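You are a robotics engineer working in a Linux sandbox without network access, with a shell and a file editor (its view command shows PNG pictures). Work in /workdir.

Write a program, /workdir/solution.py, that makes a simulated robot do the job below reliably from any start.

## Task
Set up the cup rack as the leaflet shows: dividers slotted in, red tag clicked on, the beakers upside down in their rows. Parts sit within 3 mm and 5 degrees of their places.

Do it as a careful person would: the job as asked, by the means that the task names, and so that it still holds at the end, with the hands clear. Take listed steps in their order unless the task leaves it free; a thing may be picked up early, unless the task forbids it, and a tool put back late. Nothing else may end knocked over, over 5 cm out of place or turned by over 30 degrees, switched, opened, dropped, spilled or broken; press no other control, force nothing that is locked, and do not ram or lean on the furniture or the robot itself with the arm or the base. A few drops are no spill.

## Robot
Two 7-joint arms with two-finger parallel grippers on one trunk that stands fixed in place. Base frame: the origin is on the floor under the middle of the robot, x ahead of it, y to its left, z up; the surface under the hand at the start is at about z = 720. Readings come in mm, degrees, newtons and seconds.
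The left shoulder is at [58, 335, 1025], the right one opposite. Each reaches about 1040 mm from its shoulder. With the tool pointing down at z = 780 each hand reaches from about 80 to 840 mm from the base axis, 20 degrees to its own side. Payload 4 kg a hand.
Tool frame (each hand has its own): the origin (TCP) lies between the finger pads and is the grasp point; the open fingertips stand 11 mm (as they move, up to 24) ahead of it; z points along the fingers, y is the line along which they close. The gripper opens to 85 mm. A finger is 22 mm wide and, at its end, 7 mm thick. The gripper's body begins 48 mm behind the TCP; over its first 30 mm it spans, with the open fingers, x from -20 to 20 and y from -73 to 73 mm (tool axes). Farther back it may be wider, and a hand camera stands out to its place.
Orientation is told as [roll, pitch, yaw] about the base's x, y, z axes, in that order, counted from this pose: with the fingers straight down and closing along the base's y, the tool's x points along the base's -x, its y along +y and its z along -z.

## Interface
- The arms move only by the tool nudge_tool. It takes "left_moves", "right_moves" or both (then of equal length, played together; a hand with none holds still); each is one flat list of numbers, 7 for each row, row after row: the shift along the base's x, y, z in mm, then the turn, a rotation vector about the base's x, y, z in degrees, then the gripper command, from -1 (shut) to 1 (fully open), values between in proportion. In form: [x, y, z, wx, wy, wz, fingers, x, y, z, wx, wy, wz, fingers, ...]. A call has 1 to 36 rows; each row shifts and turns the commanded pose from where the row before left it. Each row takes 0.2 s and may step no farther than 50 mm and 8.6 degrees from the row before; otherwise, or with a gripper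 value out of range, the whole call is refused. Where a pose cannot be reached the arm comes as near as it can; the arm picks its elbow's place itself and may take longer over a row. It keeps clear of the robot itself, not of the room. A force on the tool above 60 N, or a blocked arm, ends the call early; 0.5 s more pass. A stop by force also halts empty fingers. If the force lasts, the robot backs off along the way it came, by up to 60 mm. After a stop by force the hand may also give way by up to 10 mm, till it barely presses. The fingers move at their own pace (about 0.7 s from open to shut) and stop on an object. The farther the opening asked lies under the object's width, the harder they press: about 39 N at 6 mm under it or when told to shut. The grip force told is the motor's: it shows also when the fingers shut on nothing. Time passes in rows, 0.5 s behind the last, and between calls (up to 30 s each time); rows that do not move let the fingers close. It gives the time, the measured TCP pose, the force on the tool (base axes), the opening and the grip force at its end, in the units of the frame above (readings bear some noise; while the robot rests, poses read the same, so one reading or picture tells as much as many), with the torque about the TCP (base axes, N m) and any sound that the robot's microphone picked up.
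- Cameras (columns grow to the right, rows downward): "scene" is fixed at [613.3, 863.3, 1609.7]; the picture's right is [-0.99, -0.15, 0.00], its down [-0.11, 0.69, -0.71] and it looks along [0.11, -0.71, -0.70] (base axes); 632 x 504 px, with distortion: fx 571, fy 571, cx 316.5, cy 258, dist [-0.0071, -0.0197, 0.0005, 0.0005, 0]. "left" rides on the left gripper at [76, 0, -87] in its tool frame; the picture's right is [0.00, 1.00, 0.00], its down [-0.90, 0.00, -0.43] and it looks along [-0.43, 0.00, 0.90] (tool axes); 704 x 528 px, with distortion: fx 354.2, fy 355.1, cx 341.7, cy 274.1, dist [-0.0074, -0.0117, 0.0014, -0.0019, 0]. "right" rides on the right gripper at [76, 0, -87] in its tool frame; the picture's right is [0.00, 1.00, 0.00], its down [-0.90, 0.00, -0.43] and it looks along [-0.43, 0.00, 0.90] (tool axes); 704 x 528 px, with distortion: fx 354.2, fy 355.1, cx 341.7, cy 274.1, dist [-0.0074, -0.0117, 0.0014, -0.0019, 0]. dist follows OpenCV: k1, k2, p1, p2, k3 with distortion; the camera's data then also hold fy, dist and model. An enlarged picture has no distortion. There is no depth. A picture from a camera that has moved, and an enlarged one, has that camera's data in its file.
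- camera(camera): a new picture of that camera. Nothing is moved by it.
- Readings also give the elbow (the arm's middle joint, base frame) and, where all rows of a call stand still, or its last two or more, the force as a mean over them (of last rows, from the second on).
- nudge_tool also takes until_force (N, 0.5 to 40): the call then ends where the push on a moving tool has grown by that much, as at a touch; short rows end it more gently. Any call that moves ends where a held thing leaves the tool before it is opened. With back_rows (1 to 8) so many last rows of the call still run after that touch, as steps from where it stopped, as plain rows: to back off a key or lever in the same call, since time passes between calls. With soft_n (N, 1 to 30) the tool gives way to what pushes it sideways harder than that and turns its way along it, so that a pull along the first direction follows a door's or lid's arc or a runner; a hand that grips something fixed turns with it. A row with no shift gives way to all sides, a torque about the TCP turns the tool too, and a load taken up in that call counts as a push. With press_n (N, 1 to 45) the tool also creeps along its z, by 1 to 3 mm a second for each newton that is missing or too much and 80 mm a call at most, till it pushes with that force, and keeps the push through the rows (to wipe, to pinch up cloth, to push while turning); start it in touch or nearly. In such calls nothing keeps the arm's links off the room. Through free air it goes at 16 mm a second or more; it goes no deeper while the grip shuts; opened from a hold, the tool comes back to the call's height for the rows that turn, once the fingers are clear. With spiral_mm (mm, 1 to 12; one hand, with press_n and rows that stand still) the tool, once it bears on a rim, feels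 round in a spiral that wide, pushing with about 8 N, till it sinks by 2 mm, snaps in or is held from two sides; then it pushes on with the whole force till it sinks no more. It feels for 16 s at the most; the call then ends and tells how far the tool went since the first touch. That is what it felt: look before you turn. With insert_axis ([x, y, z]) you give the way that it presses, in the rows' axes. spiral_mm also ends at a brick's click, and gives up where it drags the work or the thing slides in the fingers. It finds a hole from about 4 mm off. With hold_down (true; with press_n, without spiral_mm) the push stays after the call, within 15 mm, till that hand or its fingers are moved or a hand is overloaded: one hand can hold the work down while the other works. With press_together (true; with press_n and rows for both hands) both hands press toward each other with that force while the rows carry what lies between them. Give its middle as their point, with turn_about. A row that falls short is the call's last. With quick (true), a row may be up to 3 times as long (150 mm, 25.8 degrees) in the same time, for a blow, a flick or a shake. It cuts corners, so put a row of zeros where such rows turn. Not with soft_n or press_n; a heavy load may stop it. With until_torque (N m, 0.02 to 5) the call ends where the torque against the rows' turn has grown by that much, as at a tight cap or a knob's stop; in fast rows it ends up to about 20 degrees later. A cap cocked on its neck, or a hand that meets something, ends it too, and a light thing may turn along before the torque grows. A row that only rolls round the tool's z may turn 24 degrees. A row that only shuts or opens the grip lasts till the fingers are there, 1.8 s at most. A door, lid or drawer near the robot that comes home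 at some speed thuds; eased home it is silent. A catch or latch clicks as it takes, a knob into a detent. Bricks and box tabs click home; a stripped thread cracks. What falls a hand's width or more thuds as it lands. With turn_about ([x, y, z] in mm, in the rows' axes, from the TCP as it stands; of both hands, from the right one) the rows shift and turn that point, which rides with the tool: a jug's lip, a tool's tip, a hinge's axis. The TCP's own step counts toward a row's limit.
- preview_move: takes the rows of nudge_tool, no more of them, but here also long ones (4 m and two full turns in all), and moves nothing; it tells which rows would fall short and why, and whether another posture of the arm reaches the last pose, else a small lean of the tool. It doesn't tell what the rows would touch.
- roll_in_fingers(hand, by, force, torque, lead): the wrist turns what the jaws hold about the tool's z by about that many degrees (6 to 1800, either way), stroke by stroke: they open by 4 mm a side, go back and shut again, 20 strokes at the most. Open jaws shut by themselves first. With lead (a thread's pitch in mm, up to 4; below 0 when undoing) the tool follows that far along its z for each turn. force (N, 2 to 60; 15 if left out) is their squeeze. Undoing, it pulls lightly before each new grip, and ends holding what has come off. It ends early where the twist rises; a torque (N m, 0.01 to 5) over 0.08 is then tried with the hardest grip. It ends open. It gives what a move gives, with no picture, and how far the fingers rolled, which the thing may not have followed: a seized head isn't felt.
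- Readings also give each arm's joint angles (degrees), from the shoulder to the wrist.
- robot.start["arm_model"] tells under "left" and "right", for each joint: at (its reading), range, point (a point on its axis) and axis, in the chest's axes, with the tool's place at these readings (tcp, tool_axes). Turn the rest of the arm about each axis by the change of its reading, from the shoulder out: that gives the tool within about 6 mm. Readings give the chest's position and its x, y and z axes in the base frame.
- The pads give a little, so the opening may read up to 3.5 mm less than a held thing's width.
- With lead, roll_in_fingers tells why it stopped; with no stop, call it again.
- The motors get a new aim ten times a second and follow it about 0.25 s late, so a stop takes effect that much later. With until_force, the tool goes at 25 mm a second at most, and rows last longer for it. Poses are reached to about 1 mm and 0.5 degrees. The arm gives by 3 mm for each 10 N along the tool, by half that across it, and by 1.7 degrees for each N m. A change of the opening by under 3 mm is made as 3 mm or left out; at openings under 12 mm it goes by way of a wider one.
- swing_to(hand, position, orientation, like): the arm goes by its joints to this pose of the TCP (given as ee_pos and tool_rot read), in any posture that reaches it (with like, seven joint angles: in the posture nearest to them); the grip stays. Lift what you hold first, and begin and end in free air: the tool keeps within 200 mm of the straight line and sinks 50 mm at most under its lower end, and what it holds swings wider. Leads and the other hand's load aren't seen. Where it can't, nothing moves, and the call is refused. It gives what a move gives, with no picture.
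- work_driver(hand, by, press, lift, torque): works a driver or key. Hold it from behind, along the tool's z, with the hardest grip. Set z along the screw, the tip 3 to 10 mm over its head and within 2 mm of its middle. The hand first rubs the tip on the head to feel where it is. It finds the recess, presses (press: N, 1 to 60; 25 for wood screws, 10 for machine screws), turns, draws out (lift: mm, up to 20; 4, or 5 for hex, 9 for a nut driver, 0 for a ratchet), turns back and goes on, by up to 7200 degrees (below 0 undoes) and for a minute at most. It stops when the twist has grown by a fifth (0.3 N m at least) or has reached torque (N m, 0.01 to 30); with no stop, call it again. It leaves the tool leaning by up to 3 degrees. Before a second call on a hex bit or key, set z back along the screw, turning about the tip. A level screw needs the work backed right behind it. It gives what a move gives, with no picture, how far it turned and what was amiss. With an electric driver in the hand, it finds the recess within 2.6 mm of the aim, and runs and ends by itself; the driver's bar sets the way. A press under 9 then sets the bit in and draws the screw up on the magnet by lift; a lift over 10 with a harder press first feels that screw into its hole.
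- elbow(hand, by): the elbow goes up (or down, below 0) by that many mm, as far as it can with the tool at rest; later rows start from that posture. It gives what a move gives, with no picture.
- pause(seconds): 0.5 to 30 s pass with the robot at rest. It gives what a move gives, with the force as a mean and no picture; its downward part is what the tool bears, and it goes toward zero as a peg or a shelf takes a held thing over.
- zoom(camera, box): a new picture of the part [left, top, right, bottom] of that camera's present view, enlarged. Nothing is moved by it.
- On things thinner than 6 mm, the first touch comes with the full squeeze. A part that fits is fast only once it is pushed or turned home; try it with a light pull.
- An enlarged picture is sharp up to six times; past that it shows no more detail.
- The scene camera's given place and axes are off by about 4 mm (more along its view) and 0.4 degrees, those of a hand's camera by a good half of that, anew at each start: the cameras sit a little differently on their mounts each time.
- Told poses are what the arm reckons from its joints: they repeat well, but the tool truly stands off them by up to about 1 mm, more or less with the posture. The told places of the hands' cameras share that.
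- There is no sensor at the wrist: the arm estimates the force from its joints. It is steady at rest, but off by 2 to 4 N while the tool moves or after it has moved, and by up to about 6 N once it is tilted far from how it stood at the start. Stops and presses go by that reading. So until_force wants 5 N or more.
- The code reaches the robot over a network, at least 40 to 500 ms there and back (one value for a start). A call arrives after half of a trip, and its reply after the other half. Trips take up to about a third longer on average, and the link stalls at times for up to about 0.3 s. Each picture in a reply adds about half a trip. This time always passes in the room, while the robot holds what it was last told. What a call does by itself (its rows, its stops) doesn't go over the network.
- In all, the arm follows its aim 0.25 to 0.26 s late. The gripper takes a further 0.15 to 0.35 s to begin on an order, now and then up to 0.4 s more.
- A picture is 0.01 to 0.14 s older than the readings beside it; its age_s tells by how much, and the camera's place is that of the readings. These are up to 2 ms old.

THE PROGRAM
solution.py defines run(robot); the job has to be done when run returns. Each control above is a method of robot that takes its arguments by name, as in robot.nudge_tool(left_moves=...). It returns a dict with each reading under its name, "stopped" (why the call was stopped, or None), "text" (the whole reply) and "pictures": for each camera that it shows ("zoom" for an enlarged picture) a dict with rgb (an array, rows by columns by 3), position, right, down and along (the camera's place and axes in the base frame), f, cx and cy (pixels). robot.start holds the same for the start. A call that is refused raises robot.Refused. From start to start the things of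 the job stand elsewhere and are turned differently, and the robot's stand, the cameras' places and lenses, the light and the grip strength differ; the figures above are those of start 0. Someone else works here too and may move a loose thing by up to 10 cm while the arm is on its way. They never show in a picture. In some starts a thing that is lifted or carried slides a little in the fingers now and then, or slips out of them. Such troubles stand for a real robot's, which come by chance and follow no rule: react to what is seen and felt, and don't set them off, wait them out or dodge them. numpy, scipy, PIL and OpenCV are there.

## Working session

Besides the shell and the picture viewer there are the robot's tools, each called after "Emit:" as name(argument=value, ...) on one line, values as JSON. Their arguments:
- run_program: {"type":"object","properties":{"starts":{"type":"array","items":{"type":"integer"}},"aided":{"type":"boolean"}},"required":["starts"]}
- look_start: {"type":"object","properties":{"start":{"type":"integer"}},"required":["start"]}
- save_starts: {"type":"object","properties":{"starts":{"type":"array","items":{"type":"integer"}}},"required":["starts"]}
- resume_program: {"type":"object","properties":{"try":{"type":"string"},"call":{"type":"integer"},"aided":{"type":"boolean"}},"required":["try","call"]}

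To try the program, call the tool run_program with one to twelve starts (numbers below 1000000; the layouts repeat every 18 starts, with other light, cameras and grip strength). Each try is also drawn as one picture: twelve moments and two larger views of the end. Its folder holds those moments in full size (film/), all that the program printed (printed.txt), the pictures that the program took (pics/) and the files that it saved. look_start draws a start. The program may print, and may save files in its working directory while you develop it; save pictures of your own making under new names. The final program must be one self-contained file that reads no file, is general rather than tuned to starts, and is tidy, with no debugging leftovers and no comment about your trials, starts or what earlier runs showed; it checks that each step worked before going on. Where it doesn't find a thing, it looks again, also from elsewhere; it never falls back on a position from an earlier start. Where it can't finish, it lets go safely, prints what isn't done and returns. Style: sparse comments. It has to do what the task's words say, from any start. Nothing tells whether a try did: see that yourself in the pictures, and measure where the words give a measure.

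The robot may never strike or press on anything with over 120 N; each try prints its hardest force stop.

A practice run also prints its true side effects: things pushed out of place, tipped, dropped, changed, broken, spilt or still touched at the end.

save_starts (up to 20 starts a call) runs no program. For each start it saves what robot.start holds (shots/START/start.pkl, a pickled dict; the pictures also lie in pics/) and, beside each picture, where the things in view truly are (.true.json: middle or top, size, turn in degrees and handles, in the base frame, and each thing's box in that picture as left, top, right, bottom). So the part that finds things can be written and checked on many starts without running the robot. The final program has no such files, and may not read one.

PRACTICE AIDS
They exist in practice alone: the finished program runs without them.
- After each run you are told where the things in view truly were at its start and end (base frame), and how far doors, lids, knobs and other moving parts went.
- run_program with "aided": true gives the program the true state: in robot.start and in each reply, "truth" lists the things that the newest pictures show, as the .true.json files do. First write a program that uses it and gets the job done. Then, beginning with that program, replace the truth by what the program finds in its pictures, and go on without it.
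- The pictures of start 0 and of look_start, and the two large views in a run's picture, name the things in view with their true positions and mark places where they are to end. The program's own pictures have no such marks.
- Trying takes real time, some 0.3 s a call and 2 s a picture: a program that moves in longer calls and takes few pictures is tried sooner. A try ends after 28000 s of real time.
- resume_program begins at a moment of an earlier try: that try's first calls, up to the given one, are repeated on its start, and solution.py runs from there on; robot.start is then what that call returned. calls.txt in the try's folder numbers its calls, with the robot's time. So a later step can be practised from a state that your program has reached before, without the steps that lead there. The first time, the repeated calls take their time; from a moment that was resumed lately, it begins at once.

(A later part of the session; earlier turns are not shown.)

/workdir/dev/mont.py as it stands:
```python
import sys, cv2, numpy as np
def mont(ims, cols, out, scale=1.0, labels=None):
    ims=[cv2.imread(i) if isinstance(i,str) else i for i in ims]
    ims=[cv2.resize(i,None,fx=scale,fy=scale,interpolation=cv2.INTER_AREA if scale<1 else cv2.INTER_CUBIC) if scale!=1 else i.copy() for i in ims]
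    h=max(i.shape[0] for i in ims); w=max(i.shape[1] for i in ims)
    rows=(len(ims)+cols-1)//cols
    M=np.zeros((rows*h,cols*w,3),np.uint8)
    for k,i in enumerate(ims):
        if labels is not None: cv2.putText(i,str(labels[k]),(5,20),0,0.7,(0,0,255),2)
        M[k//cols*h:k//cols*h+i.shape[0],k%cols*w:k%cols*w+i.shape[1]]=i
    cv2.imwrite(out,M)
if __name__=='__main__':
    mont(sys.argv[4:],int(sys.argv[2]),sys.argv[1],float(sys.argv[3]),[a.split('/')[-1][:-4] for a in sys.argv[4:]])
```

```bash
cd /workdir && cat dev/src/e_plan.py dev/src/f_body.py
```

```text
# ---------------------------------------------------------------- planning

HIGH = TABLE + 100
REACH = 728.0
ELBOW_ROOM = 45.0


def circles(middles, radii):
    return (np.asarray(middles)[:, None, :2] + np.reshape(radii, (-1, 1, 1)) * ring(12)[:, :2]).reshape(-1, 2)


class World:
    """What is known of the things on the table, and the room that the arms may use."""

    def __init__(self, arms):
        self.rack, self.trays, self.clips = None, {}, []
        self.loose, self.seats, self.tried = [], list(seats()), []
        self.room = ConvexHull(np.vstack([circles(a.now[0], BEAD_RADII - 15) for a in arms]))
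        self.admit([a.shoulder for a in arms])

    def admit(self, places):
        """Walls aren't seen, so the arms keep to where they stood and to the things' surroundings."""
        self.room = ConvexHull(np.vstack([self.room.points[self.room.vertices], circles(places, 125)]))

    def outside(self, points):
        return (points[..., :2] @ self.room.equations[:, :2].T + self.room.equations[:, 2]).max(-1)

    def seated(self):
        return [Part(s.kind, self.rack @ s.pose) for s in self.seats if s.filled]

    def landmarks(self):
        """In the rack's frame, the rings of the beakers that still stand where they were measured."""
        standing = [p.place for p in self.loose + self.seated()]
        rings = [(ring_edges(s.kind), s.seen) for s in self.seats if s.seen is not None and close_to(apply(self.rack, s.seen), standing, 6)]
        return [replace(edges, points=edges.points + place, weight=0.5) for edges, place in rings]

    def parts(self, without=None):
        return [p.solid() for p in self.loose + self.seated() if p is not without]

    def solids(self, without=None):
        solids = [block(np.eye(4), (-2000, 2000), (-2000, 2000), (0, TABLE))] + self.clips + self.parts(without)
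        solids += [s for tray in self.trays.values() for s in tray_solids(tray)]
        return solids + ([] if self.rack is None else rack_solids(self.rack))

    def floors(self):
        return [tray_solids(tray)[-1] for tray in self.trays.values()] + rack_solids(self.rack)[-1:]

    def afield(self, place):
        """How far the place is from the rack and the trays."""
        return clearance(np.r_[place[:2], TABLE + 3], self.floors())

    def settled(self, part):
        """A part as it was seen, put level and onto the ground where it nearly lies so."""
        if part.kind == "tag" and part.pose[2, 1] < 0:
            part = replace(part, pose=part.pose @ frame(turn=180 * Z))
        axis = abs(part.pose[2, :3]).argmax()
        up = part.pose[:3, axis] * np.sign(part.pose[2, axis])
        ground = part.place[2] - depths(part.place, -Z[None], self.solids())[0]
        level = placed_at(frame(turn=np.degrees(np.cross(up, Z))) @ part.pose, part.place)
        drop = part.place[2] - part.half[axis] - ground
        if abs(part.outskirts(level) - part.outskirts()).max() < 2.7 and -9 < drop < 4:
            regular = axis == 1 if part.kind == "tag" else level[2, 2] > 0.9
            return Part(part.kind, raised(level, -drop), not regular)
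        return replace(part, pose=raised(part.pose, max(0.0, ground - part.outskirts()[:, 2].min()) * (ground < TABLE + 10)))


@functools.cache
def hand_skin(opening):
    return np.vstack([s.skin(4 if s.half[0] < 16 else 6) for s in hand_solids(np.eye(4), opening)])


def hand_gap(pose, opening, solids):
    points = apply(pose, hand_skin(round(opening)))
    points = points[points[:, 2] < HIGH + 20]
    near = [s for s in solids if len(points) and s.distance(points[::17]).min() < 25]
    return clearance(points, near).min() if near else 20.0


def lifted(pose, hanging=0.0):
    """The pose, raised till the hand and what hangs from it can pass over everything."""
    box = grid((-40, 102), (-75, 75), (-180, -82))
    lowest = apply(pose, np.vstack([box, grid((-12, 12), (-56, 56), [25])]))[:, 2].min()
    return raised(pose, max(0.0, HIGH + hanging - lowest))


@dataclass(eq=False)
class Way:
    """Poses for an arm to pass; planning adds how it gets to the first and the space that it sweeps."""
    arm: Arm
    poses: list
    cost: float = 0.0
    about: object = None
    lead: list = None
    posture: np.ndarray = None
    beads: np.ndarray = None


def in_reach(arm, poses):
    poses = np.asarray(poses)
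    span = np.linalg.norm(poses[:, :3, 3] - WRIST * poses[:, :3, 2] - arm.shoulder, axis=1)
    return span.max() < REACH and span.min() > 280


def clear_of(arm, pose, hanging):
    """The lifted pose, drawn in where the arm would be stretched."""
    pose = lifted(pose, hanging)
    wrist = apply(pose, -WRIST * Z) - arm.shoulder
    spare = np.sqrt(max((REACH - 6) ** 2 - wrist[2] ** 2, 0)) - np.linalg.norm(wrist[:2])
    return frame(min(spare, 0) * unit(wrist * [1, 1, 0])) @ pose


def relaxed(arm, place):
    """An easy pose near the place, with the wrist unwound."""
    away = (np.asarray(place) - arm.shoulder) * [1, 1, 0]
    spot = arm.shoulder + unit(away) * np.clip(np.linalg.norm(away), 420, 640)
    return tool_pose((*spot[:2], np.clip(place[2], HIGH + 80, 1000)), heading(away), 15)


def rests(arm, other):
    """Poses with the hand drawn back, the more to its own side the better."""
    poses = [tool_pose(arm.shoulder * [1, 1, 0] + apply(frame(turn=angle * Z), (radius, 0, z)), angle, 10)
             for angle in range(-70, 71, 10) for radius, z in ((370, 920), (450, 980), (350, 1150))]
    return [Way(arm, [pose], 4 - np.linalg.norm(pose[:2, 3] - other.shoulder[:2]) / 300) for pose in poses]


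def track_costs(world, arm, tracks, obstacle):
    """What each run of joint angles costs (infinite where it isn't safe), and its beads."""
    beads = arm.beads(tracks.reshape(-1, 7)).reshape(*tracks.shape[:2], -1, 3)
    steps = abs(np.diff(tracks, axis=1)).max(-1)
    slack, bend = arm.slack(tracks).min(1), tracks[:, 1:, 3].min(1)
    gaps = clearance(beads, TRUNK) - BEAD_RADII
    beyond = world.outside(beads) + BEAD_RADII
    links, hand = beyond[..., :8].max(2) + ELBOW_ROOM, beyond[..., 8:].max(2)
    stray = np.maximum(*[d.max(1) - np.maximum(d[:, 0], 10) for d in (links, hand)])
    low = beads[..., 2] - BEAD_RADII < HIGH - 15
    low[..., 8:14] = False
    if low.any():
        gaps[low] = np.minimum(gaps[low], clearance(beads[low], world.solids()) - np.broadcast_to(BEAD_RADII, low.shape)[low])
    gap = gaps[:, 1:].min((1, 2))
    near = bead_gaps(beads.reshape(-1, *beads.shape[2:]), obstacle).reshape(len(tracks), -1).min(1)
    elbow, wrist = (beads[:, -1, i] - arm.shoulder for i in (3, 7))
    swivel = abs((elbow * unit(np.cross(wrist, Z))).sum(1))
    cost = (0.01 * steps.sum(1) + 0.1 * np.maximum(25 - slack, 0) + 0.05 * np.maximum(25 - gap, 0) + 0.004 * swivel +
            0.05 * np.maximum(steps.max(1) - 20, 0) + 0.4 * np.maximum(stray, 0) + 0.06 * np.maximum(35 - bend, 0))
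    safe = (slack > min(4, arm.slack(arm.joints) - 1)) & (gap > np.minimum(0, gaps[:, 0].min(1) - 2))
    inside = (stray < 40) & (hand.max(1) < np.maximum(hand[:, 0] + 3, 48))
    return np.where(safe & inside & (steps.max(1) < 45), cost, np.inf), near, beads


def plan(world, ways, arms, firm=False, spare=None, swings=True):
    """The cheapest way that its arm can follow, or None.

    The other arm bars the way if `firm`; otherwise it can be moved aside. The way has to end clear of `spare`.
    """
    ways = sorted((w for w in ways if in_reach(w.arm, w.poses)), key=lambda w: w.cost)
    best = Way(None, [], np.inf)
    for swing, arm in itertools.product((False, True)[:1 + swings], arms):
        own = [w for w in ways if w.arm is arm]
        other = arms[arm is arms[0]]
        for batch in (own[i:i + 30] for i in range(0, min(len(own), 30 if swing else 150), 30)):
            if batch[0].cost + 6 * swing + 1 > best.cost:
                break
            tried, tracks, reached = (swung if swing else led)(arm, batch)
            if not tried:
                continue
            costs, near, beads = track_costs(world, arm, tracks, other.now)
            costs += [w.cost + 6 * swing for w in tried] + np.where(near > min(25, bead_gaps(arm.now, other.now).min() - 2), 0, np.inf if firm else 1.5)
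            if spare is not None:
                costs[bead_gaps(beads[:, -1], spare).min(1) < 40] = np.inf
            k = np.argmin(np.where(reached, costs, np.inf))
            if reached[k] and costs[k] < best.cost:
                best = replace(tried[k], cost=costs[k], beads=beads[k])
    return best if best.arm else None


def led(arm, ways):
    """Each way with straight runs to its start: direct, and through a relaxed pose."""
    up, tried = clear_of(arm, arm.aim, arm.hanging), []
    for way in ways:
        over = clear_of(arm, way.poses[0], arm.hanging)
        via = relaxed(arm, (up[:3, 3] + over[:3, 3]) / 2)
        tried += [replace(way, lead=[up, up, over]), replace(way, lead=[up, via, over])]
    return tried, *arm.trace(np.tile(arm.joints, (len(tried), 1)), np.array([[arm.aim, *w.lead, *w.poses] for w in tried]))


def ease(world, arm, other, paths):
    """What it costs the arm to get to each of the paths and along it."""
    _, tracks, reached = led(arm, [Way(arm, path) for path in paths])
    return np.where(reached, track_costs(world, arm, tracks, other.now)[0], np.inf).reshape(-1, 2).min(1)


def swung(arm, ways):
    """Each way with a swing into each of the postures at its start."""
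    up, *overs = (clear_of(arm, pose, arm.hanging + 50) for pose in [arm.aim] + [w.poses[0] for w in ways])
    postures, valid = arm.postures(np.array(overs))
    valid &= arm.slack(postures) > 10
    tried = [replace(ways[i], lead=[up, overs[i]], posture=postures[i, j]) for i, j in zip(*np.nonzero(valid))]
    if not tried:
        return [], None, None
    tracks, reached = arm.trace(postures[valid], np.array([[w.lead[1], *w.poses] for w in tried]))
    swings = np.linspace(arm.solve(arm.joints[None], up[None], 6)[0], tracks[:, 0], 12, axis=1)
    tips = arm.chain(swings.reshape(-1, 7))[0][:, 2, 3].reshape(len(tried), -1)
    return tried, np.concatenate([swings, tracks], 1), reached & (tips.min(1) > HIGH + 25 + arm.hanging)


def eye_pose(target, towards, slant, distance, above=0.0):
    """The tool's pose from which its camera sees the target, `above` degrees over the picture's middle."""
    pose = tool_pose(np.zeros(3), towards, slant + CAMERA_LEAN - above)
    sight = tool_pose(np.zeros(3), towards, slant)[:3, 2]
    return placed_at(pose, target - distance * sight - apply(pose, CAMERA))


def aimed(eye, target, towards):
    """The tool's pose with its camera at the eye, heading `towards` and tilted to have the target in good view."""
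    x, y, z = local(frame(eye, towards * Z), target)
    roll = np.degrees(np.arctan2(y, np.hypot(x, z)))
    tilt = np.degrees(np.arctan2(x, -z)) + CAMERA_LEAN
    tilt += np.clip(25 - tilt, -18, 8)
    pose = tool_pose(np.zeros(3), towards, tilt) @ frame(turn=(roll - np.clip(roll, -25, 25)) * X)
    return placed_at(pose, eye - apply(pose, CAMERA))


# ---------------------------------------------------------------- moving and looking

FREE, LADEN, SLOW = (45, 8), (25, 6), (5, 2)
JOINT_STEP = 8.0


class Trouble(Exception):
    """A step did not work; the weight tells how much of the patience for a seat that uses up."""
    weight = 1


class Absence(Trouble):
    """A part was not found."""
    weight = 5


class Collision(Trouble):
    """An arm met something hard."""
    weight = 5


class Refusal(Trouble):
    """The robot turned a call down."""


def heard(reply):
    return " ".join(line for line in reply["text"].splitlines() if line.startswith("heard"))


class Body:
    """The robot's arms and cameras."""

    def __init__(self, robot):
        self.robot = robot
        self.arms = [Arm(side, robot.start) for side in SIDES]
        self.world = World(self.arms)
        self.breakage = False

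    def other(self, arm):
        return self.arms[arm is self.arms[0]]

    def call(self, name, **arguments):
        try:
            reply = getattr(self.robot, name)(**arguments)
        except self.robot.Refused as refusal:
            raise Refusal(f"{name} was refused: {refusal}") from None
        for arm in self.arms:
            arm.read(reply)
        self.breakage |= "crash" in heard(reply)
        self.clock = reply.get("clock", 0); self.calls = getattr(self, 'calls', 0) + 1  #DBG
        return reply

    def move(self, arm, poses, pace=FREE, opening=None, **options):
        """Straight runs through the poses; gives the last reply."""
        arm.opening = arm.opening if opening is None else opening
        grip, rows = float(np.clip(2 * arm.opening / FULL_OPENING - 1, -1, 1)), []
        track = arm.joints[None, None]
        for before, pose in zip([arm.aim, *poses], poses):
            shift, turn = step_between(before, pose)
            count = max(np.linalg.norm(shift) / pace[0], np.linalg.norm(turn) / pace[1])
            # A joint that can't keep up would make the elbow swing out.
            track, _ = arm.trace(track[:, -1], np.array([[before, pose]]))
            steps = abs(np.diff(track[0], axis=0))
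            count = int(np.ceil(np.clip(steps.max() * len(steps) / JOINT_STEP, count, 4 * count) - 1e-3))
            rows += [[*map(float, np.r_[shift, turn] / count), grip]] * count if count else []
        rows = rows or [[0.0] * 6 + [grip]]
        for i in range(0, len(rows), 36):
            reply = self.call("nudge_tool", **{f"{arm.side}_moves": sum(rows[i:i + 36], [])}, **options)
            if reply["stopped"]:
                break
        shift, turn = apart(poses[-1], arm.pose)  #DBG
        log(f"  #{self.calls} {self.clock:.1f} move {arm.side} {len(rows)} rows to", poses[-1][:3, 3], "off", arm.pose[:3, 3] - poses[-1][:3, 3], f"{turn:.2f}", "w", arm.width, "F", arm.force, "q", arm.joints.round(), options or "", reply["stopped"] or "", sounds(reply))  #DBG
        cut_short = reply["stopped"] or "out of reach" in reply["text"] or "press_n" in options
        arm.aim = arm.pose if cut_short else poses[-1]
        return reply

    def reach(self, arm, poses, pace=FREE, opening=None, **options):
        """A move that has to arrive."""
        reply = self.move(arm, poses, pace, opening, **options)
        shift, turn = apart(arm.aim, arm.pose)
        if (shift > 3.5 or turn > 1.5) and np.linalg.norm(arm.force) < 8:
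            # A press leaves the commanded pose beyond the measured one.
            arm.aim = arm.pose
            reply = self.move(arm, poses[-1:], SLOW, **options)
        if any(word in str(reply["stopped"]) for word in ("limit", "blocked")):
            raise Collision(f"the {arm.side} arm met something ({reply['stopped']})")
        shift, turn = apart(poses[-1], arm.pose)
        if reply["stopped"] or shift > 6 or turn > 3:
            raise Trouble(f"the {arm.side} hand did not arrive ({reply['stopped'] or 'out of reach'})")

    def settle(self, arm, pose):
        """Takes out what the hand is off to the side of the pose."""
        miss = (pose[:3, 3] - arm.pose[:3, 3]) * [1, 1, 0]
        if 0.6 < np.linalg.norm(miss) < 3.5:
            self.move(arm, [frame(0.75 * miss) @ arm.aim], SLOW)

    def approach(self, ways, opening=None):
        """Brings an arm to the start of the best way, after the other has made room; None if no way is open."""
        way = plan(self.world, ways, self.arms)
        if way and bead_gaps(self.other(way.arm).now, way.beads).min() < 25:
            other = self.other(way.arm)
            if not self.rest(other, way.beads):
                for arm in (other, way.arm, other):
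                    self.rest(arm)
                way = plan(self.world, ways, self.arms, firm=True)
        try:
            return way and self.enter(way, opening)
        except Refusal:
            way = plan(self.world, ways, self.arms, firm=True, swings=False)
            return way and self.enter(way, opening)

    def enter(self, way, opening=None):
        arm = way.arm
        pace = LADEN if arm.hanging else FREE
        if way.posture is None:
            self.reach(arm, [*way.lead, way.poses[0]], pace, opening)
            return way
        up, over = way.lead
        self.reach(arm, [up], pace, opening)
        turn = Rotation.from_matrix(over[:3, :3] @ TOOL_DOWN).as_euler("xyz", degrees=True)
        reply = self.call("swing_to", hand=arm.side, position=over[:3, 3].tolist(), orientation=turn.tolist(), like=way.posture.tolist())
        log("  swung", arm.side, way.posture.round(), arm.joints.round(), [l for l in reply["text"].splitlines() if not l.startswith(("left_", "right_", "chest"))])  #DBG
        arm.aim = arm.pose
        if apart(over, arm.pose)[0] > 10:
            raise Trouble(f"the {arm.side} arm did not swing through")
        self.reach(arm, [way.poses[0]], pace)
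        return way

    def rest(self, arm, spare=None):
        """Draws the hand back, clear of the space `spare`; None if it can't."""
        way = plan(self.world, rests(arm, self.other(arm)), self.arms, firm=True, spare=spare)
        return way and self.enter(way)

    def view(self, arm, points=None):
        """A picture from the arm's camera, enlarged to the points if there are any."""
        if points is None:
            picture = self.call("camera", camera=arm.side)["pictures"][arm.side]
            arm.calibrate(picture)
        else:
            pixels = arm.lens.project(local(arm.pose, points) - arm.camera_error)
            size = np.clip((np.ptp(pixels, axis=0) / arm.lens.size).max(), 1 / 6, 1) * arm.lens.size
            corner = np.clip((pixels.min(0) + pixels.max(0) - size) / 2, 0, arm.lens.size - size)
            picture = self.call("zoom", camera=arm.side, box=[int(v) for v in np.r_[corner, corner + size]])["pictures"]["zoom"]
        screens = jaw_solids(arm.pose, arm.width) + self.other(arm).solids()
        return keep(self, View(picture, arm.pose[:3, :3] @ arm.camera_error, screens))  #DBG
        return View(picture, arm.pose[:3, :3] @ arm.camera_error, screens)

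    def look_down(self, place, distance=370.0):
        """A view of the place from above, by the hand that gets there best; None if neither does."""
        ways = [Way(arm, [eye_pose(place, heading(place - arm.shoulder) + turn, slant, distance, 11)],
                    slant / 4 + abs(turn) / 60 + np.linalg.norm(place - arm.shoulder) / 40)
                for arm in self.arms for turn in (-30, 0, 30) for slant in (0, 10, 20, 30) if not arm.hanging]
        way = self.approach(ways, FULL_OPENING)
        surroundings = place + grid(range(-120, 121, 60), range(-120, 121, 60), [0])
        if way and hidden(apply(way.arm.pose, CAMERA), surroundings, self.other(way.arm).solids()).any():
            self.rest(self.other(way.arm))
        return way and self.view(way.arm)
```

```bash
cd /workdir && grep -n -B14 -A25 "TROUBLE" runs/041_start404/log.txt | cut -c1-260 | head -70; ls runs/041_start403/*.pkl | head -40; cat dev/lib.py | head -60; cat dev/x_dbg.py
```

```text
40-  #28 70.5 move left 8 rows to [760.2  22.8 822.3] off [-3.7  0.1 -0.6] 2.26 w 2.9 F [-0.6 -1.4 -1.8] q [ 18.  82. -12.   1.  -3.  91.  71.]   
41-  #29 71.3 move left 2 rows to [760.2  22.8 822.3] off [-3.5  0.6 -0.3] 2.26 w 2.9 F [-0.4 -1.2 -1.7] q [ 18.  82. -12.   2.  -3.  91.  71.]   
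42-  #30 74.0 move left 11 rows to [756.7  23.4 768.3] off [ 0.8 -2.9 18.5] 1.18 w 3.3 F [-1.6 -0.7  1.3] q [ 16.  80. -13.  13.  -3.  81.  73.] {'until_force': 8} stopped in row 10 (left hand): the force on the tool changed by as much as was asked; the comman
43-  #31 91.2 move left 1 rows to [757.5  20.5 786.8] off [-3.5 -1.7 -0.3] 0.64 w 3.3 F [ 3.1 -3.5  6.6] q [ 16.  77. -13.  20.  -3.  76.  72.] {'press_n': 12, 'spiral_mm': 3, 'insert_axis': [0.0, 0.0, -1.0]}  
44-  height inf
45-  #32 93.2 move left 6 rows to [754.   18.8 840.7] off [-2.7  2.1 -8.6] 0.73 w 2.9 F [-1.2  0.1 -2.4] q [ 16.  76. -13.  15.  -3.  84.  72.]   
46-  #33 94.4 move left 2 rows to [754.   18.8 840.7] off [0.9 0.1 1.1] 0.36 w 2.9 F [-1.4 -1.  -2.3] q [ 16.  76. -13.  13.  -3.  84.  71.]   
47-  side view (array([575.9,  -4.3, 852.6]), np.float64(3.5)) now True 2.3
48-  rack [726.12, -13.08, 718.63] ypr [-89.84, -0.13, -0.0] share 0.73
49-  rack [728.42, -15.3, 720.9] ypr [-90.06, 0.54, 0.36] share 0.70
50-  held [0.29, -0.6, 4.45] ypr [0.21, -7.31, 0.27] share 0.97 views 2
51-  notches 8.0 -1.8
52-  #36 102.3 move left 8 rows to [761.9  23.2 822.4] off [-9.  -0.4  0.4] 6.94 w 2.9 F [-1.6 -0.3 -2. ] q [ 22.  78.  38.  11. -49.  89.  74.]   
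53-  #37 103.6 move left 4 rows to [761.9  23.2 822.4] off [-9.   0.5 -0.8] 5.52 w 2.9 F [-1.7 -1.  -1.3] q [ 21.  81.  54.   3. -64.  93.  70.]   
54:TROUBLE back long divider: the left hand did not arrive (out of reach)
55-CHECKPOINT 37
56-  #38 109.8 move left 26 rows to [680.2 356.1 840.9] off [ 0.1  0.  -0.2] 0.24 w 2.9 F [-0.9 -0.7 -1.5] q [ 37.  66.  81.  97. -89.  66.  62.]   
57-  #39 113.1 move left 6 rows to [689.  357.4 794.6] off [-0.1 -0.1 -0.1] 0.36 w 2.9 F [-0.9  0.8 -1.4] q [ 28.  73.  78.  73. -75.  79.  43.] {'until_force': 10}  
58-  #40 114.8 move left 6 rows to [689.  357.4 767.6] off [ 0.3 -0.6 14.9] 0.50 w 2.9 F [-1.  -0.5 -0.8] q [ 28.  73.  76.  74. -75.  78.  43.] {'until_force': 7} stopped in row 5 (left hand): the force on the tool changed by as much as was asked; the command
59-  #41 119.2 move left 1 rows to [689.3 356.8 782.5] off [ -1.   -1.6 -14.4] 1.44 w 2.9 F [-2.4  0.   0.2] q [ 27.  74.  75.  72. -74.  77.  42.] {'press_n': 12, 'spiral_mm': 3, 'insert_axis': [0.0, 0.0, -1.0]} stopped in row 1 (left hand): it sank and bears
60-  #42 120.4 move left 1 rows to [688.3 355.2 768.1] off [0.1 0.  0. ] 0.00 w 20.0 F [-1.8 -0.3 -0.5] q [ 27.  74.  75.  72. -74.  77.  42.]   
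61-  #43 121.7 move left 3 rows to [688.3 355.5 798.1] off [0.1 0.4 0. ] 0.00 w 20.0 F [-1.4 -1.2 -2.3] q [ 27.  72.  76.  72. -72.  79.  41.]   
62-  #44 122.7 move left 2 rows to [688.3 355.5 846.5] off [ 0.4  0.3 -0.2] 0.00 w 20.0 F [-0.6  0.1 -2.1] q [ 27.  68.  78.  69. -69.  83.  39.]   
63-  #45 125.5 move left 10 rows to [ 680.2   11.  1035.4] off [0.6 0.1 0.3] 0.36 w 84.7 F [-1.2  0.7 -0.8] q [ 47.  58.  80.  40. -66.  95.  21.]   
64-  rack [725.29, -11.24, 718.22] ypr [-89.71, -0.2, -0.15] share 0.88
65-  #47 130.4 move left 7 rows to [ 695.5  282.4 1024.7] off [ 0.3  0.3 -0.2] 0.21 w 84.7 F [-1.1 -1.6  0.2] q [ 35.  54.  85.  63. -64.  90.  34.]   
66-  divider shares [np.float64(0.69), np.float64(0.97), np.float64(0.97), np.float64(1.0), np.float64(0.95)]
67-noted [('long', 725, 318, 747), ('long', 724, 355, 747), ('short', 762, 237, 747), ('short', 761, 278, 747), ('short', 762, 197, 747)]
68-  divider shares []
69-noted []
70-  #49 134.0 move left 9 rows to [710.1 355.4 847.4] off [1.2 0.6 0.2] 0.31 w 20.0 F [-3.2 -0.4  1. ] q [  37.   64.   76.  101. -101.   57.   72.]   
71-take long left cost 5.4 [724.12, 355.43, 746.62] ypr [0.23, -0.0, 0.0] -> [723.68, 354.91, 746.64] ypr [0.27, -0.0, 0.0] share 1.00 hold [-14.05, 0.0, 22.38] ypr [0.0, -35.0, 180.0] 3
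72-  #51 135.5 move left 2 rows to [709.6 354.8 799. ] off [ 0.3  0.2 -0.7] 0.32 w 20.0 F [-1.3 -0.8  1.4] q [  36.   68.   72.  102. -108.   55.   77.]   
73-  #52 137.3 move left 6 rows to [709.6 354.8 769. ] off [ 0.8  0.9 -0.8] 0.41 w 20.0 F [-2.8  0.3  1.5] q [  36.   72.   70.  102. -113.   55.   79.] {'until_force': 8}  
74-  #53 138.6 move left 1 rows to [709.6 354.8 769. ] off [ 1.1  0.1 -0.3] 0.31 w 2.9 F [-2.8  0.5  1.8] q [  36.   72.   70.  102. -113.   55.   79.]   
75-  gripped at 138.6
76-  #54 139.9 move left 3 rows to [709.6 354.8 784. ] off [ 0.6 -0.  -0.4] 0.41 w 2.9 F [-3.3  0.5 -1.3] q [  36.   70.   71.  102. -110.   55.   78.] {'until_force': 25}  
77-  #55 141.1 move left 3 rows to [709.6 354.8 840.4] off [ 1.  -0.1 -0.4] 0.22 w 2.9 F [-2.9 -0.3 -0.4] q [  37.   64.   75.  102. -102.   56.   73.]   
78-  #56 146.3 move left 22 rows to [759.8   3.2 840.3] off [ 1.6  0.4 -0.9] 0.42 w 2.9 F [-0.5  1.1 -1.5] q [ 22.  78.  60.  25. -93.  89.  90.]   
79-  side view (array([581.7,   6.9, 848.4]), np.float64(3.3)) now True 2.2
runs/041_start403/state_010.pkl
runs/041_start403/state_031.pkl
runs/041_start403/state_053.pkl
runs/041_start403/state_074.pkl
runs/041_start403/state_095.pkl
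runs/041_start403/state_117.pkl
runs/041_start403/state_168.pkl
runs/041_start403/state_185.pkl
runs/041_start403/state_203.pkl
runs/041_start403/state_251.pkl
runs/041_start403/state_268.pkl
runs/041_start403/state_318.pkl
runs/041_start403/state_335.pkl
runs/041_start403/state_352.pkl
runs/041_start403/state_369.pkl
runs/041_start403/state_386.pkl
runs/041_start403/state_403.pkl
runs/041_start403/state_420.pkl
runs/041_start403/trouble_1072.pkl
runs/041_start403/trouble_1108.pkl
runs/041_start403/trouble_1204.pkl
runs/041_start403/trouble_1228.pkl
runs/041_start403/trouble_1327.pkl
runs/041_start403/trouble_1424.pkl
runs/041_start403/trouble_1447.pkl
runs/041_start403/trouble_428.pkl
runs/041_start403/trouble_528.pkl
runs/041_start403/trouble_626.pkl
runs/041_start403/trouble_750.pkl
runs/041_start403/trouble_774.pkl
runs/041_start403/trouble_876.pkl
runs/041_start403/trouble_973.pkl
import glob,json,pickle,sys,os,time
for f in sorted(glob.glob('/workdir/dev/src/*.py')): exec(compile(open(f).read(),f,'exec'))
sys.path.insert(0,'/workdir/dev')
from mont import mont
from base import load
def yaw(P): return round(float(heading(P[:3,0])),2)
def draw(view,items,im=None,s=1):
    if im is None:
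        im=np.ascontiguousarray(view.rgb[...,::-1]).astype(np.uint8)
        if s!=1: im=cv2.resize(im,None,fx=s,fy=s,interpolation=cv2.INTER_CUBIC)
    for pts,c in items:
        for u,v in (view.project(pts)+0.5)*s-0.5:
            if abs(u)<5000 and abs(v)<5000: cv2.circle(im,(int(u*16),int(v*16)),10,c,-1,cv2.LINE_AA,4)
    return im
def part_pts(view,p):
    e=ring_edges(p.kind) if p.kind in ROWS else outline(view,p.kind,p.pose)
    return apply(p.pose,e.points)
def offline(path, joints=None):
    d=pickle.load(open(path,'rb'))
    class R:
        start=d['start']
        class Refused(Exception): pass
    b=(globals().get('Job') or Survey)(R)
    w=b.world
    w.rack,w.tray=d['rack'],d['tray']; w.loose=[Part(k,p) for k,p in d['loose']]; w.room=ConvexHull(d['room'])
    for a,q in zip(b.arms,joints or d['joints']): setq(a,q)
    return b
def setq(a,q):
    a.joints=np.array(q,float); a.pose=a.aim=a.chain(a.joints[None])[0][0]
def why(b,ways):
    for arm in b.arms:
        own=[w for w in ways if w.arm is arm and in_reach(arm,w.poses)]
        if not own: continue
        tried,tr,reached=led(arm,own)
        o=b.other(arm)
        c,near,beads=track_costs(b.world,arm,tr,o.beads(o.joints))
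        for k,w in enumerate(tried):
            print(arm.side,w.poses[0][:3,3].round(),k%2,'reach',reached[k],'cost %.1f'%c[k],'near %.0f'%near[k],'slack %.0f'%arm.slack(tr[k]).min(),'room %.0f'%(-b.world.outside(beads[k])+15-BEAD_RADII).min(),'trunk %.0f'%(TRUNK[0].distance(beads[k])-BEAD_RADII).min(),'step %.0f'%abs(np.diff(tr[k],axis=0)).max(),tr[k,-1].round())
exec(open('/workdir/dev/x_dbg.py').read().split('def checkpoint')[0])
def state(run,i=-1):
    return _rich(pickle.load(open(sorted(glob.glob(f'/workdir/runs/{run}/state_*.pkl'))[i],'rb')))
def desc(w):
    e=lambda p: Rotation.from_matrix(p[:3,:3]@np.diag([1.,-1,-1])).as_euler('ZYX',degrees=True)[:2].round()
    return w and f"{w.arm.side[0]} c{w.cost:.1f} {e(w.poses[1])}->{e(w.poses[-1])} at {w.poses[-1][:3,3].round()}{' SWING' if w.posture is not None else ''}"
log=print
import re
def joints_at(job,run,call):
    for l in open(f'/workdir/runs/{run}/log.txt'):
        if l.startswith('  #') and 'q [' in l:
            if int(l[3:].split()[0])>call: break
            setq(job.arms['right' in l[:30]],[float(x) for x in re.search(r'q \[(.*?)\]',l).group(1).split()])
def views_of(run, job=None):
    """views by call number"""
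    calls=[l.split() for l in open(f'/workdir/runs/{run}/calls.txt')]
    calls=[(int(c[0]),c[3]) for c in calls if len(c)>3 and c[3] in('zoom','camera')]
    pics=[p for p in sorted(glob.glob(f'/workdir/runs/{run}/pics/*.png')) if not os.path.basename(p).startswith('000')]
    calls=calls[-len(pics):]
    return {n:p for (n,_),p in zip(calls,pics)}
def try_study(job,kind,place,views,out=None):
    it=iter(views); job.close_look=lambda *a: next(it,None)

import pickle as _pk, copy as _cp
def _plain(o):
    if isinstance(o, (list, tuple)): return type(o)(map(_plain, o))
    if isinstance(o, dict): return {k: _plain(v) for k, v in o.items()}
    if isinstance(o, ConvexHull): return {'__hull': o.points}
    if type(o).__name__ in ('Part', 'Seat', 'Solid', 'World', 'Arm', 'View', 'Job'):
        return {'__c': type(o).__name__, 'd': {k: _plain(v) for k, v in o.__dict__.items() if k not in ('robot', 'rgb', 'layers')}}
    return o
def _rich(o):
    if isinstance(o, (list, tuple)): return type(o)(map(_rich, o))
    if isinstance(o, dict):
        if '__hull' in o: return ConvexHull(o['__hull'])
        if '__c' in o:
            x = object.__new__(globals()[o['__c']]); x.__dict__.update(_rich(o['d'])); return x
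        return {k: _rich(v) for k, v in o.items()}
    return o
def checkpoint(job, name='state'):
    d = _plain(job); load = d['d']['load']
    d['d']['load'] = load and dict(arm=job.arms.index(load.arm), part=_plain(load.part), hold=load.hold.__dict__, origin=load.origin, path=load.path)
    d['d']['troubled'] = name != 'state'
    _pk.dump(d, open(f'{name}_{job.calls:03d}.pkl', 'wb')); log(f'CHECKPOINT {job.calls}')
_fit, _fits = fit, [0]
def fit(sight, pose, freedom, reaches, level=False, slack=0.0):
    out, share = _fit(sight, pose, freedom, reaches, level, slack)
    if _fits[0]: return out, share
    for view, edges in sight(out):
        if getattr(view, 'n', None) is None or not len(edges.points): continue
        if not hasattr(view, 'im'): view.im = np.ascontiguousarray(view.rgb[..., ::-1]).astype(np.uint8)
        for u, v in view.project(apply(out, edges.points)):
            cv2.circle(view.im, (int(u * 16), int(v * 16)), 9, (0, 255, 255) if edges.layer != 'log' else (0, 0, 255), -1, cv2.LINE_AA, 4)
        cv2.imwrite(f'fit_{view.n:03d}.jpg', view.im, [cv2.IMWRITE_JPEG_QUALITY, 92])
    return out, share
_afar = fit_from_afar
def fit_from_afar(fit_from, pose, spread, enough):
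    _fits[0] += 1
    out = _afar(fit_from, pose, spread, enough)
    _fits[0] -= 1
    fit_from(out[0])
    return out
def begin(robot):
    if globals().get('STATE'):
        import base64
        job = _rich(_pk.loads(base64.b64decode(STATE))); job.robot = robot
        for a in job.arms:
            a.read(robot.start); a.__dict__.setdefault('drift', np.zeros(3)); a.__dict__.setdefault('calibrated', bool(a.camera_error.any()))
            if apart(a.aim, a.pose)[0] > 8: a.aim, a.opening = a.pose, a.width
        if job.load:
            l = job.load; job.load = Load(job.arms[l['arm']], l['part'], Hold(**l['hold']), l['origin'], l['path'])
        if getattr(job, 'troubled', False): globals()['RECOVER'] = True
        job.calls = 0; job.__dict__.setdefault('breakage', False); job.__dict__.setdefault('last', {k: v[-1] for k, v in job.hints.items() if v}); job.__dict__.setdefault('stands', [p.place for p in job.world.loose if not p.stray])
        return job
    return Job(robot)
_refit = Job.refit_rack
def refit_rack(self, view, screens=(), landmarks=()):
    _fits[0] += 1
    pose = _refit(self, view, screens, landmarks)
    _fits[0] -= 1
    if pose is not None: fit_rack(view, pose, [p.solid() for p in self.world.loose + self.world.seated()] + list(screens))
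    return pose
Job.refit_rack = refit_rack

def audit(job):
    """true errors, in aided runs"""
    w = job.world
    if "truth" not in job.robot.start or globals().get("UNTIL"): return
    view = job.look_down(w.rack[:3, 3] + 60 * Z)
    arm = min(job.arms, key=lambda a: np.linalg.norm(apply(a.pose, CAMERA) - view.eye))
    rack = job.refit_rack(view)
    truth = {}
    for x in (-70, 70):
        pts = apply(w.rack, grid((x - 50, x + 50), (-90, 90), [80]))
        px = view.project(pts)
        r = job.call("zoom", camera=arm.side, box=[int(v) for v in np.r_[np.maximum(px.min(0), 0), np.minimum(px.max(0), view.size - 1)]])
        t = r.get("truth") or []
        for k in (t.get("things", []) if isinstance(t, dict) else t): truth[tuple(k["centre"])] = k
    div = [np.array(c) for c, k in truth.items() if "divider" in k["name"]]
    if len(div) == 5:
        true = frame((*np.mean(div, 0)[:2], TABLE), heading(w.rack[:3, 0]) * Z)
        out = []
        for s in w.seats[6:]:
            p, share = fit_part([view], Part(s.kind, rack @ s.pose), SEATED[s.kind], (6, 4, 2))
            mine = local(rack @ s.pose, p[:3, 3])[:2]
            c = min((local(true @ s.pose, c) for c, k in truth.items() if "beaker" in k["name"]), key=np.linalg.norm)
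            out.append(f"{np.linalg.norm(c):.1f}")
            log("audit", s.name, "true", c, "mine", mine)
        log("TRUE", " ".join(out))
```

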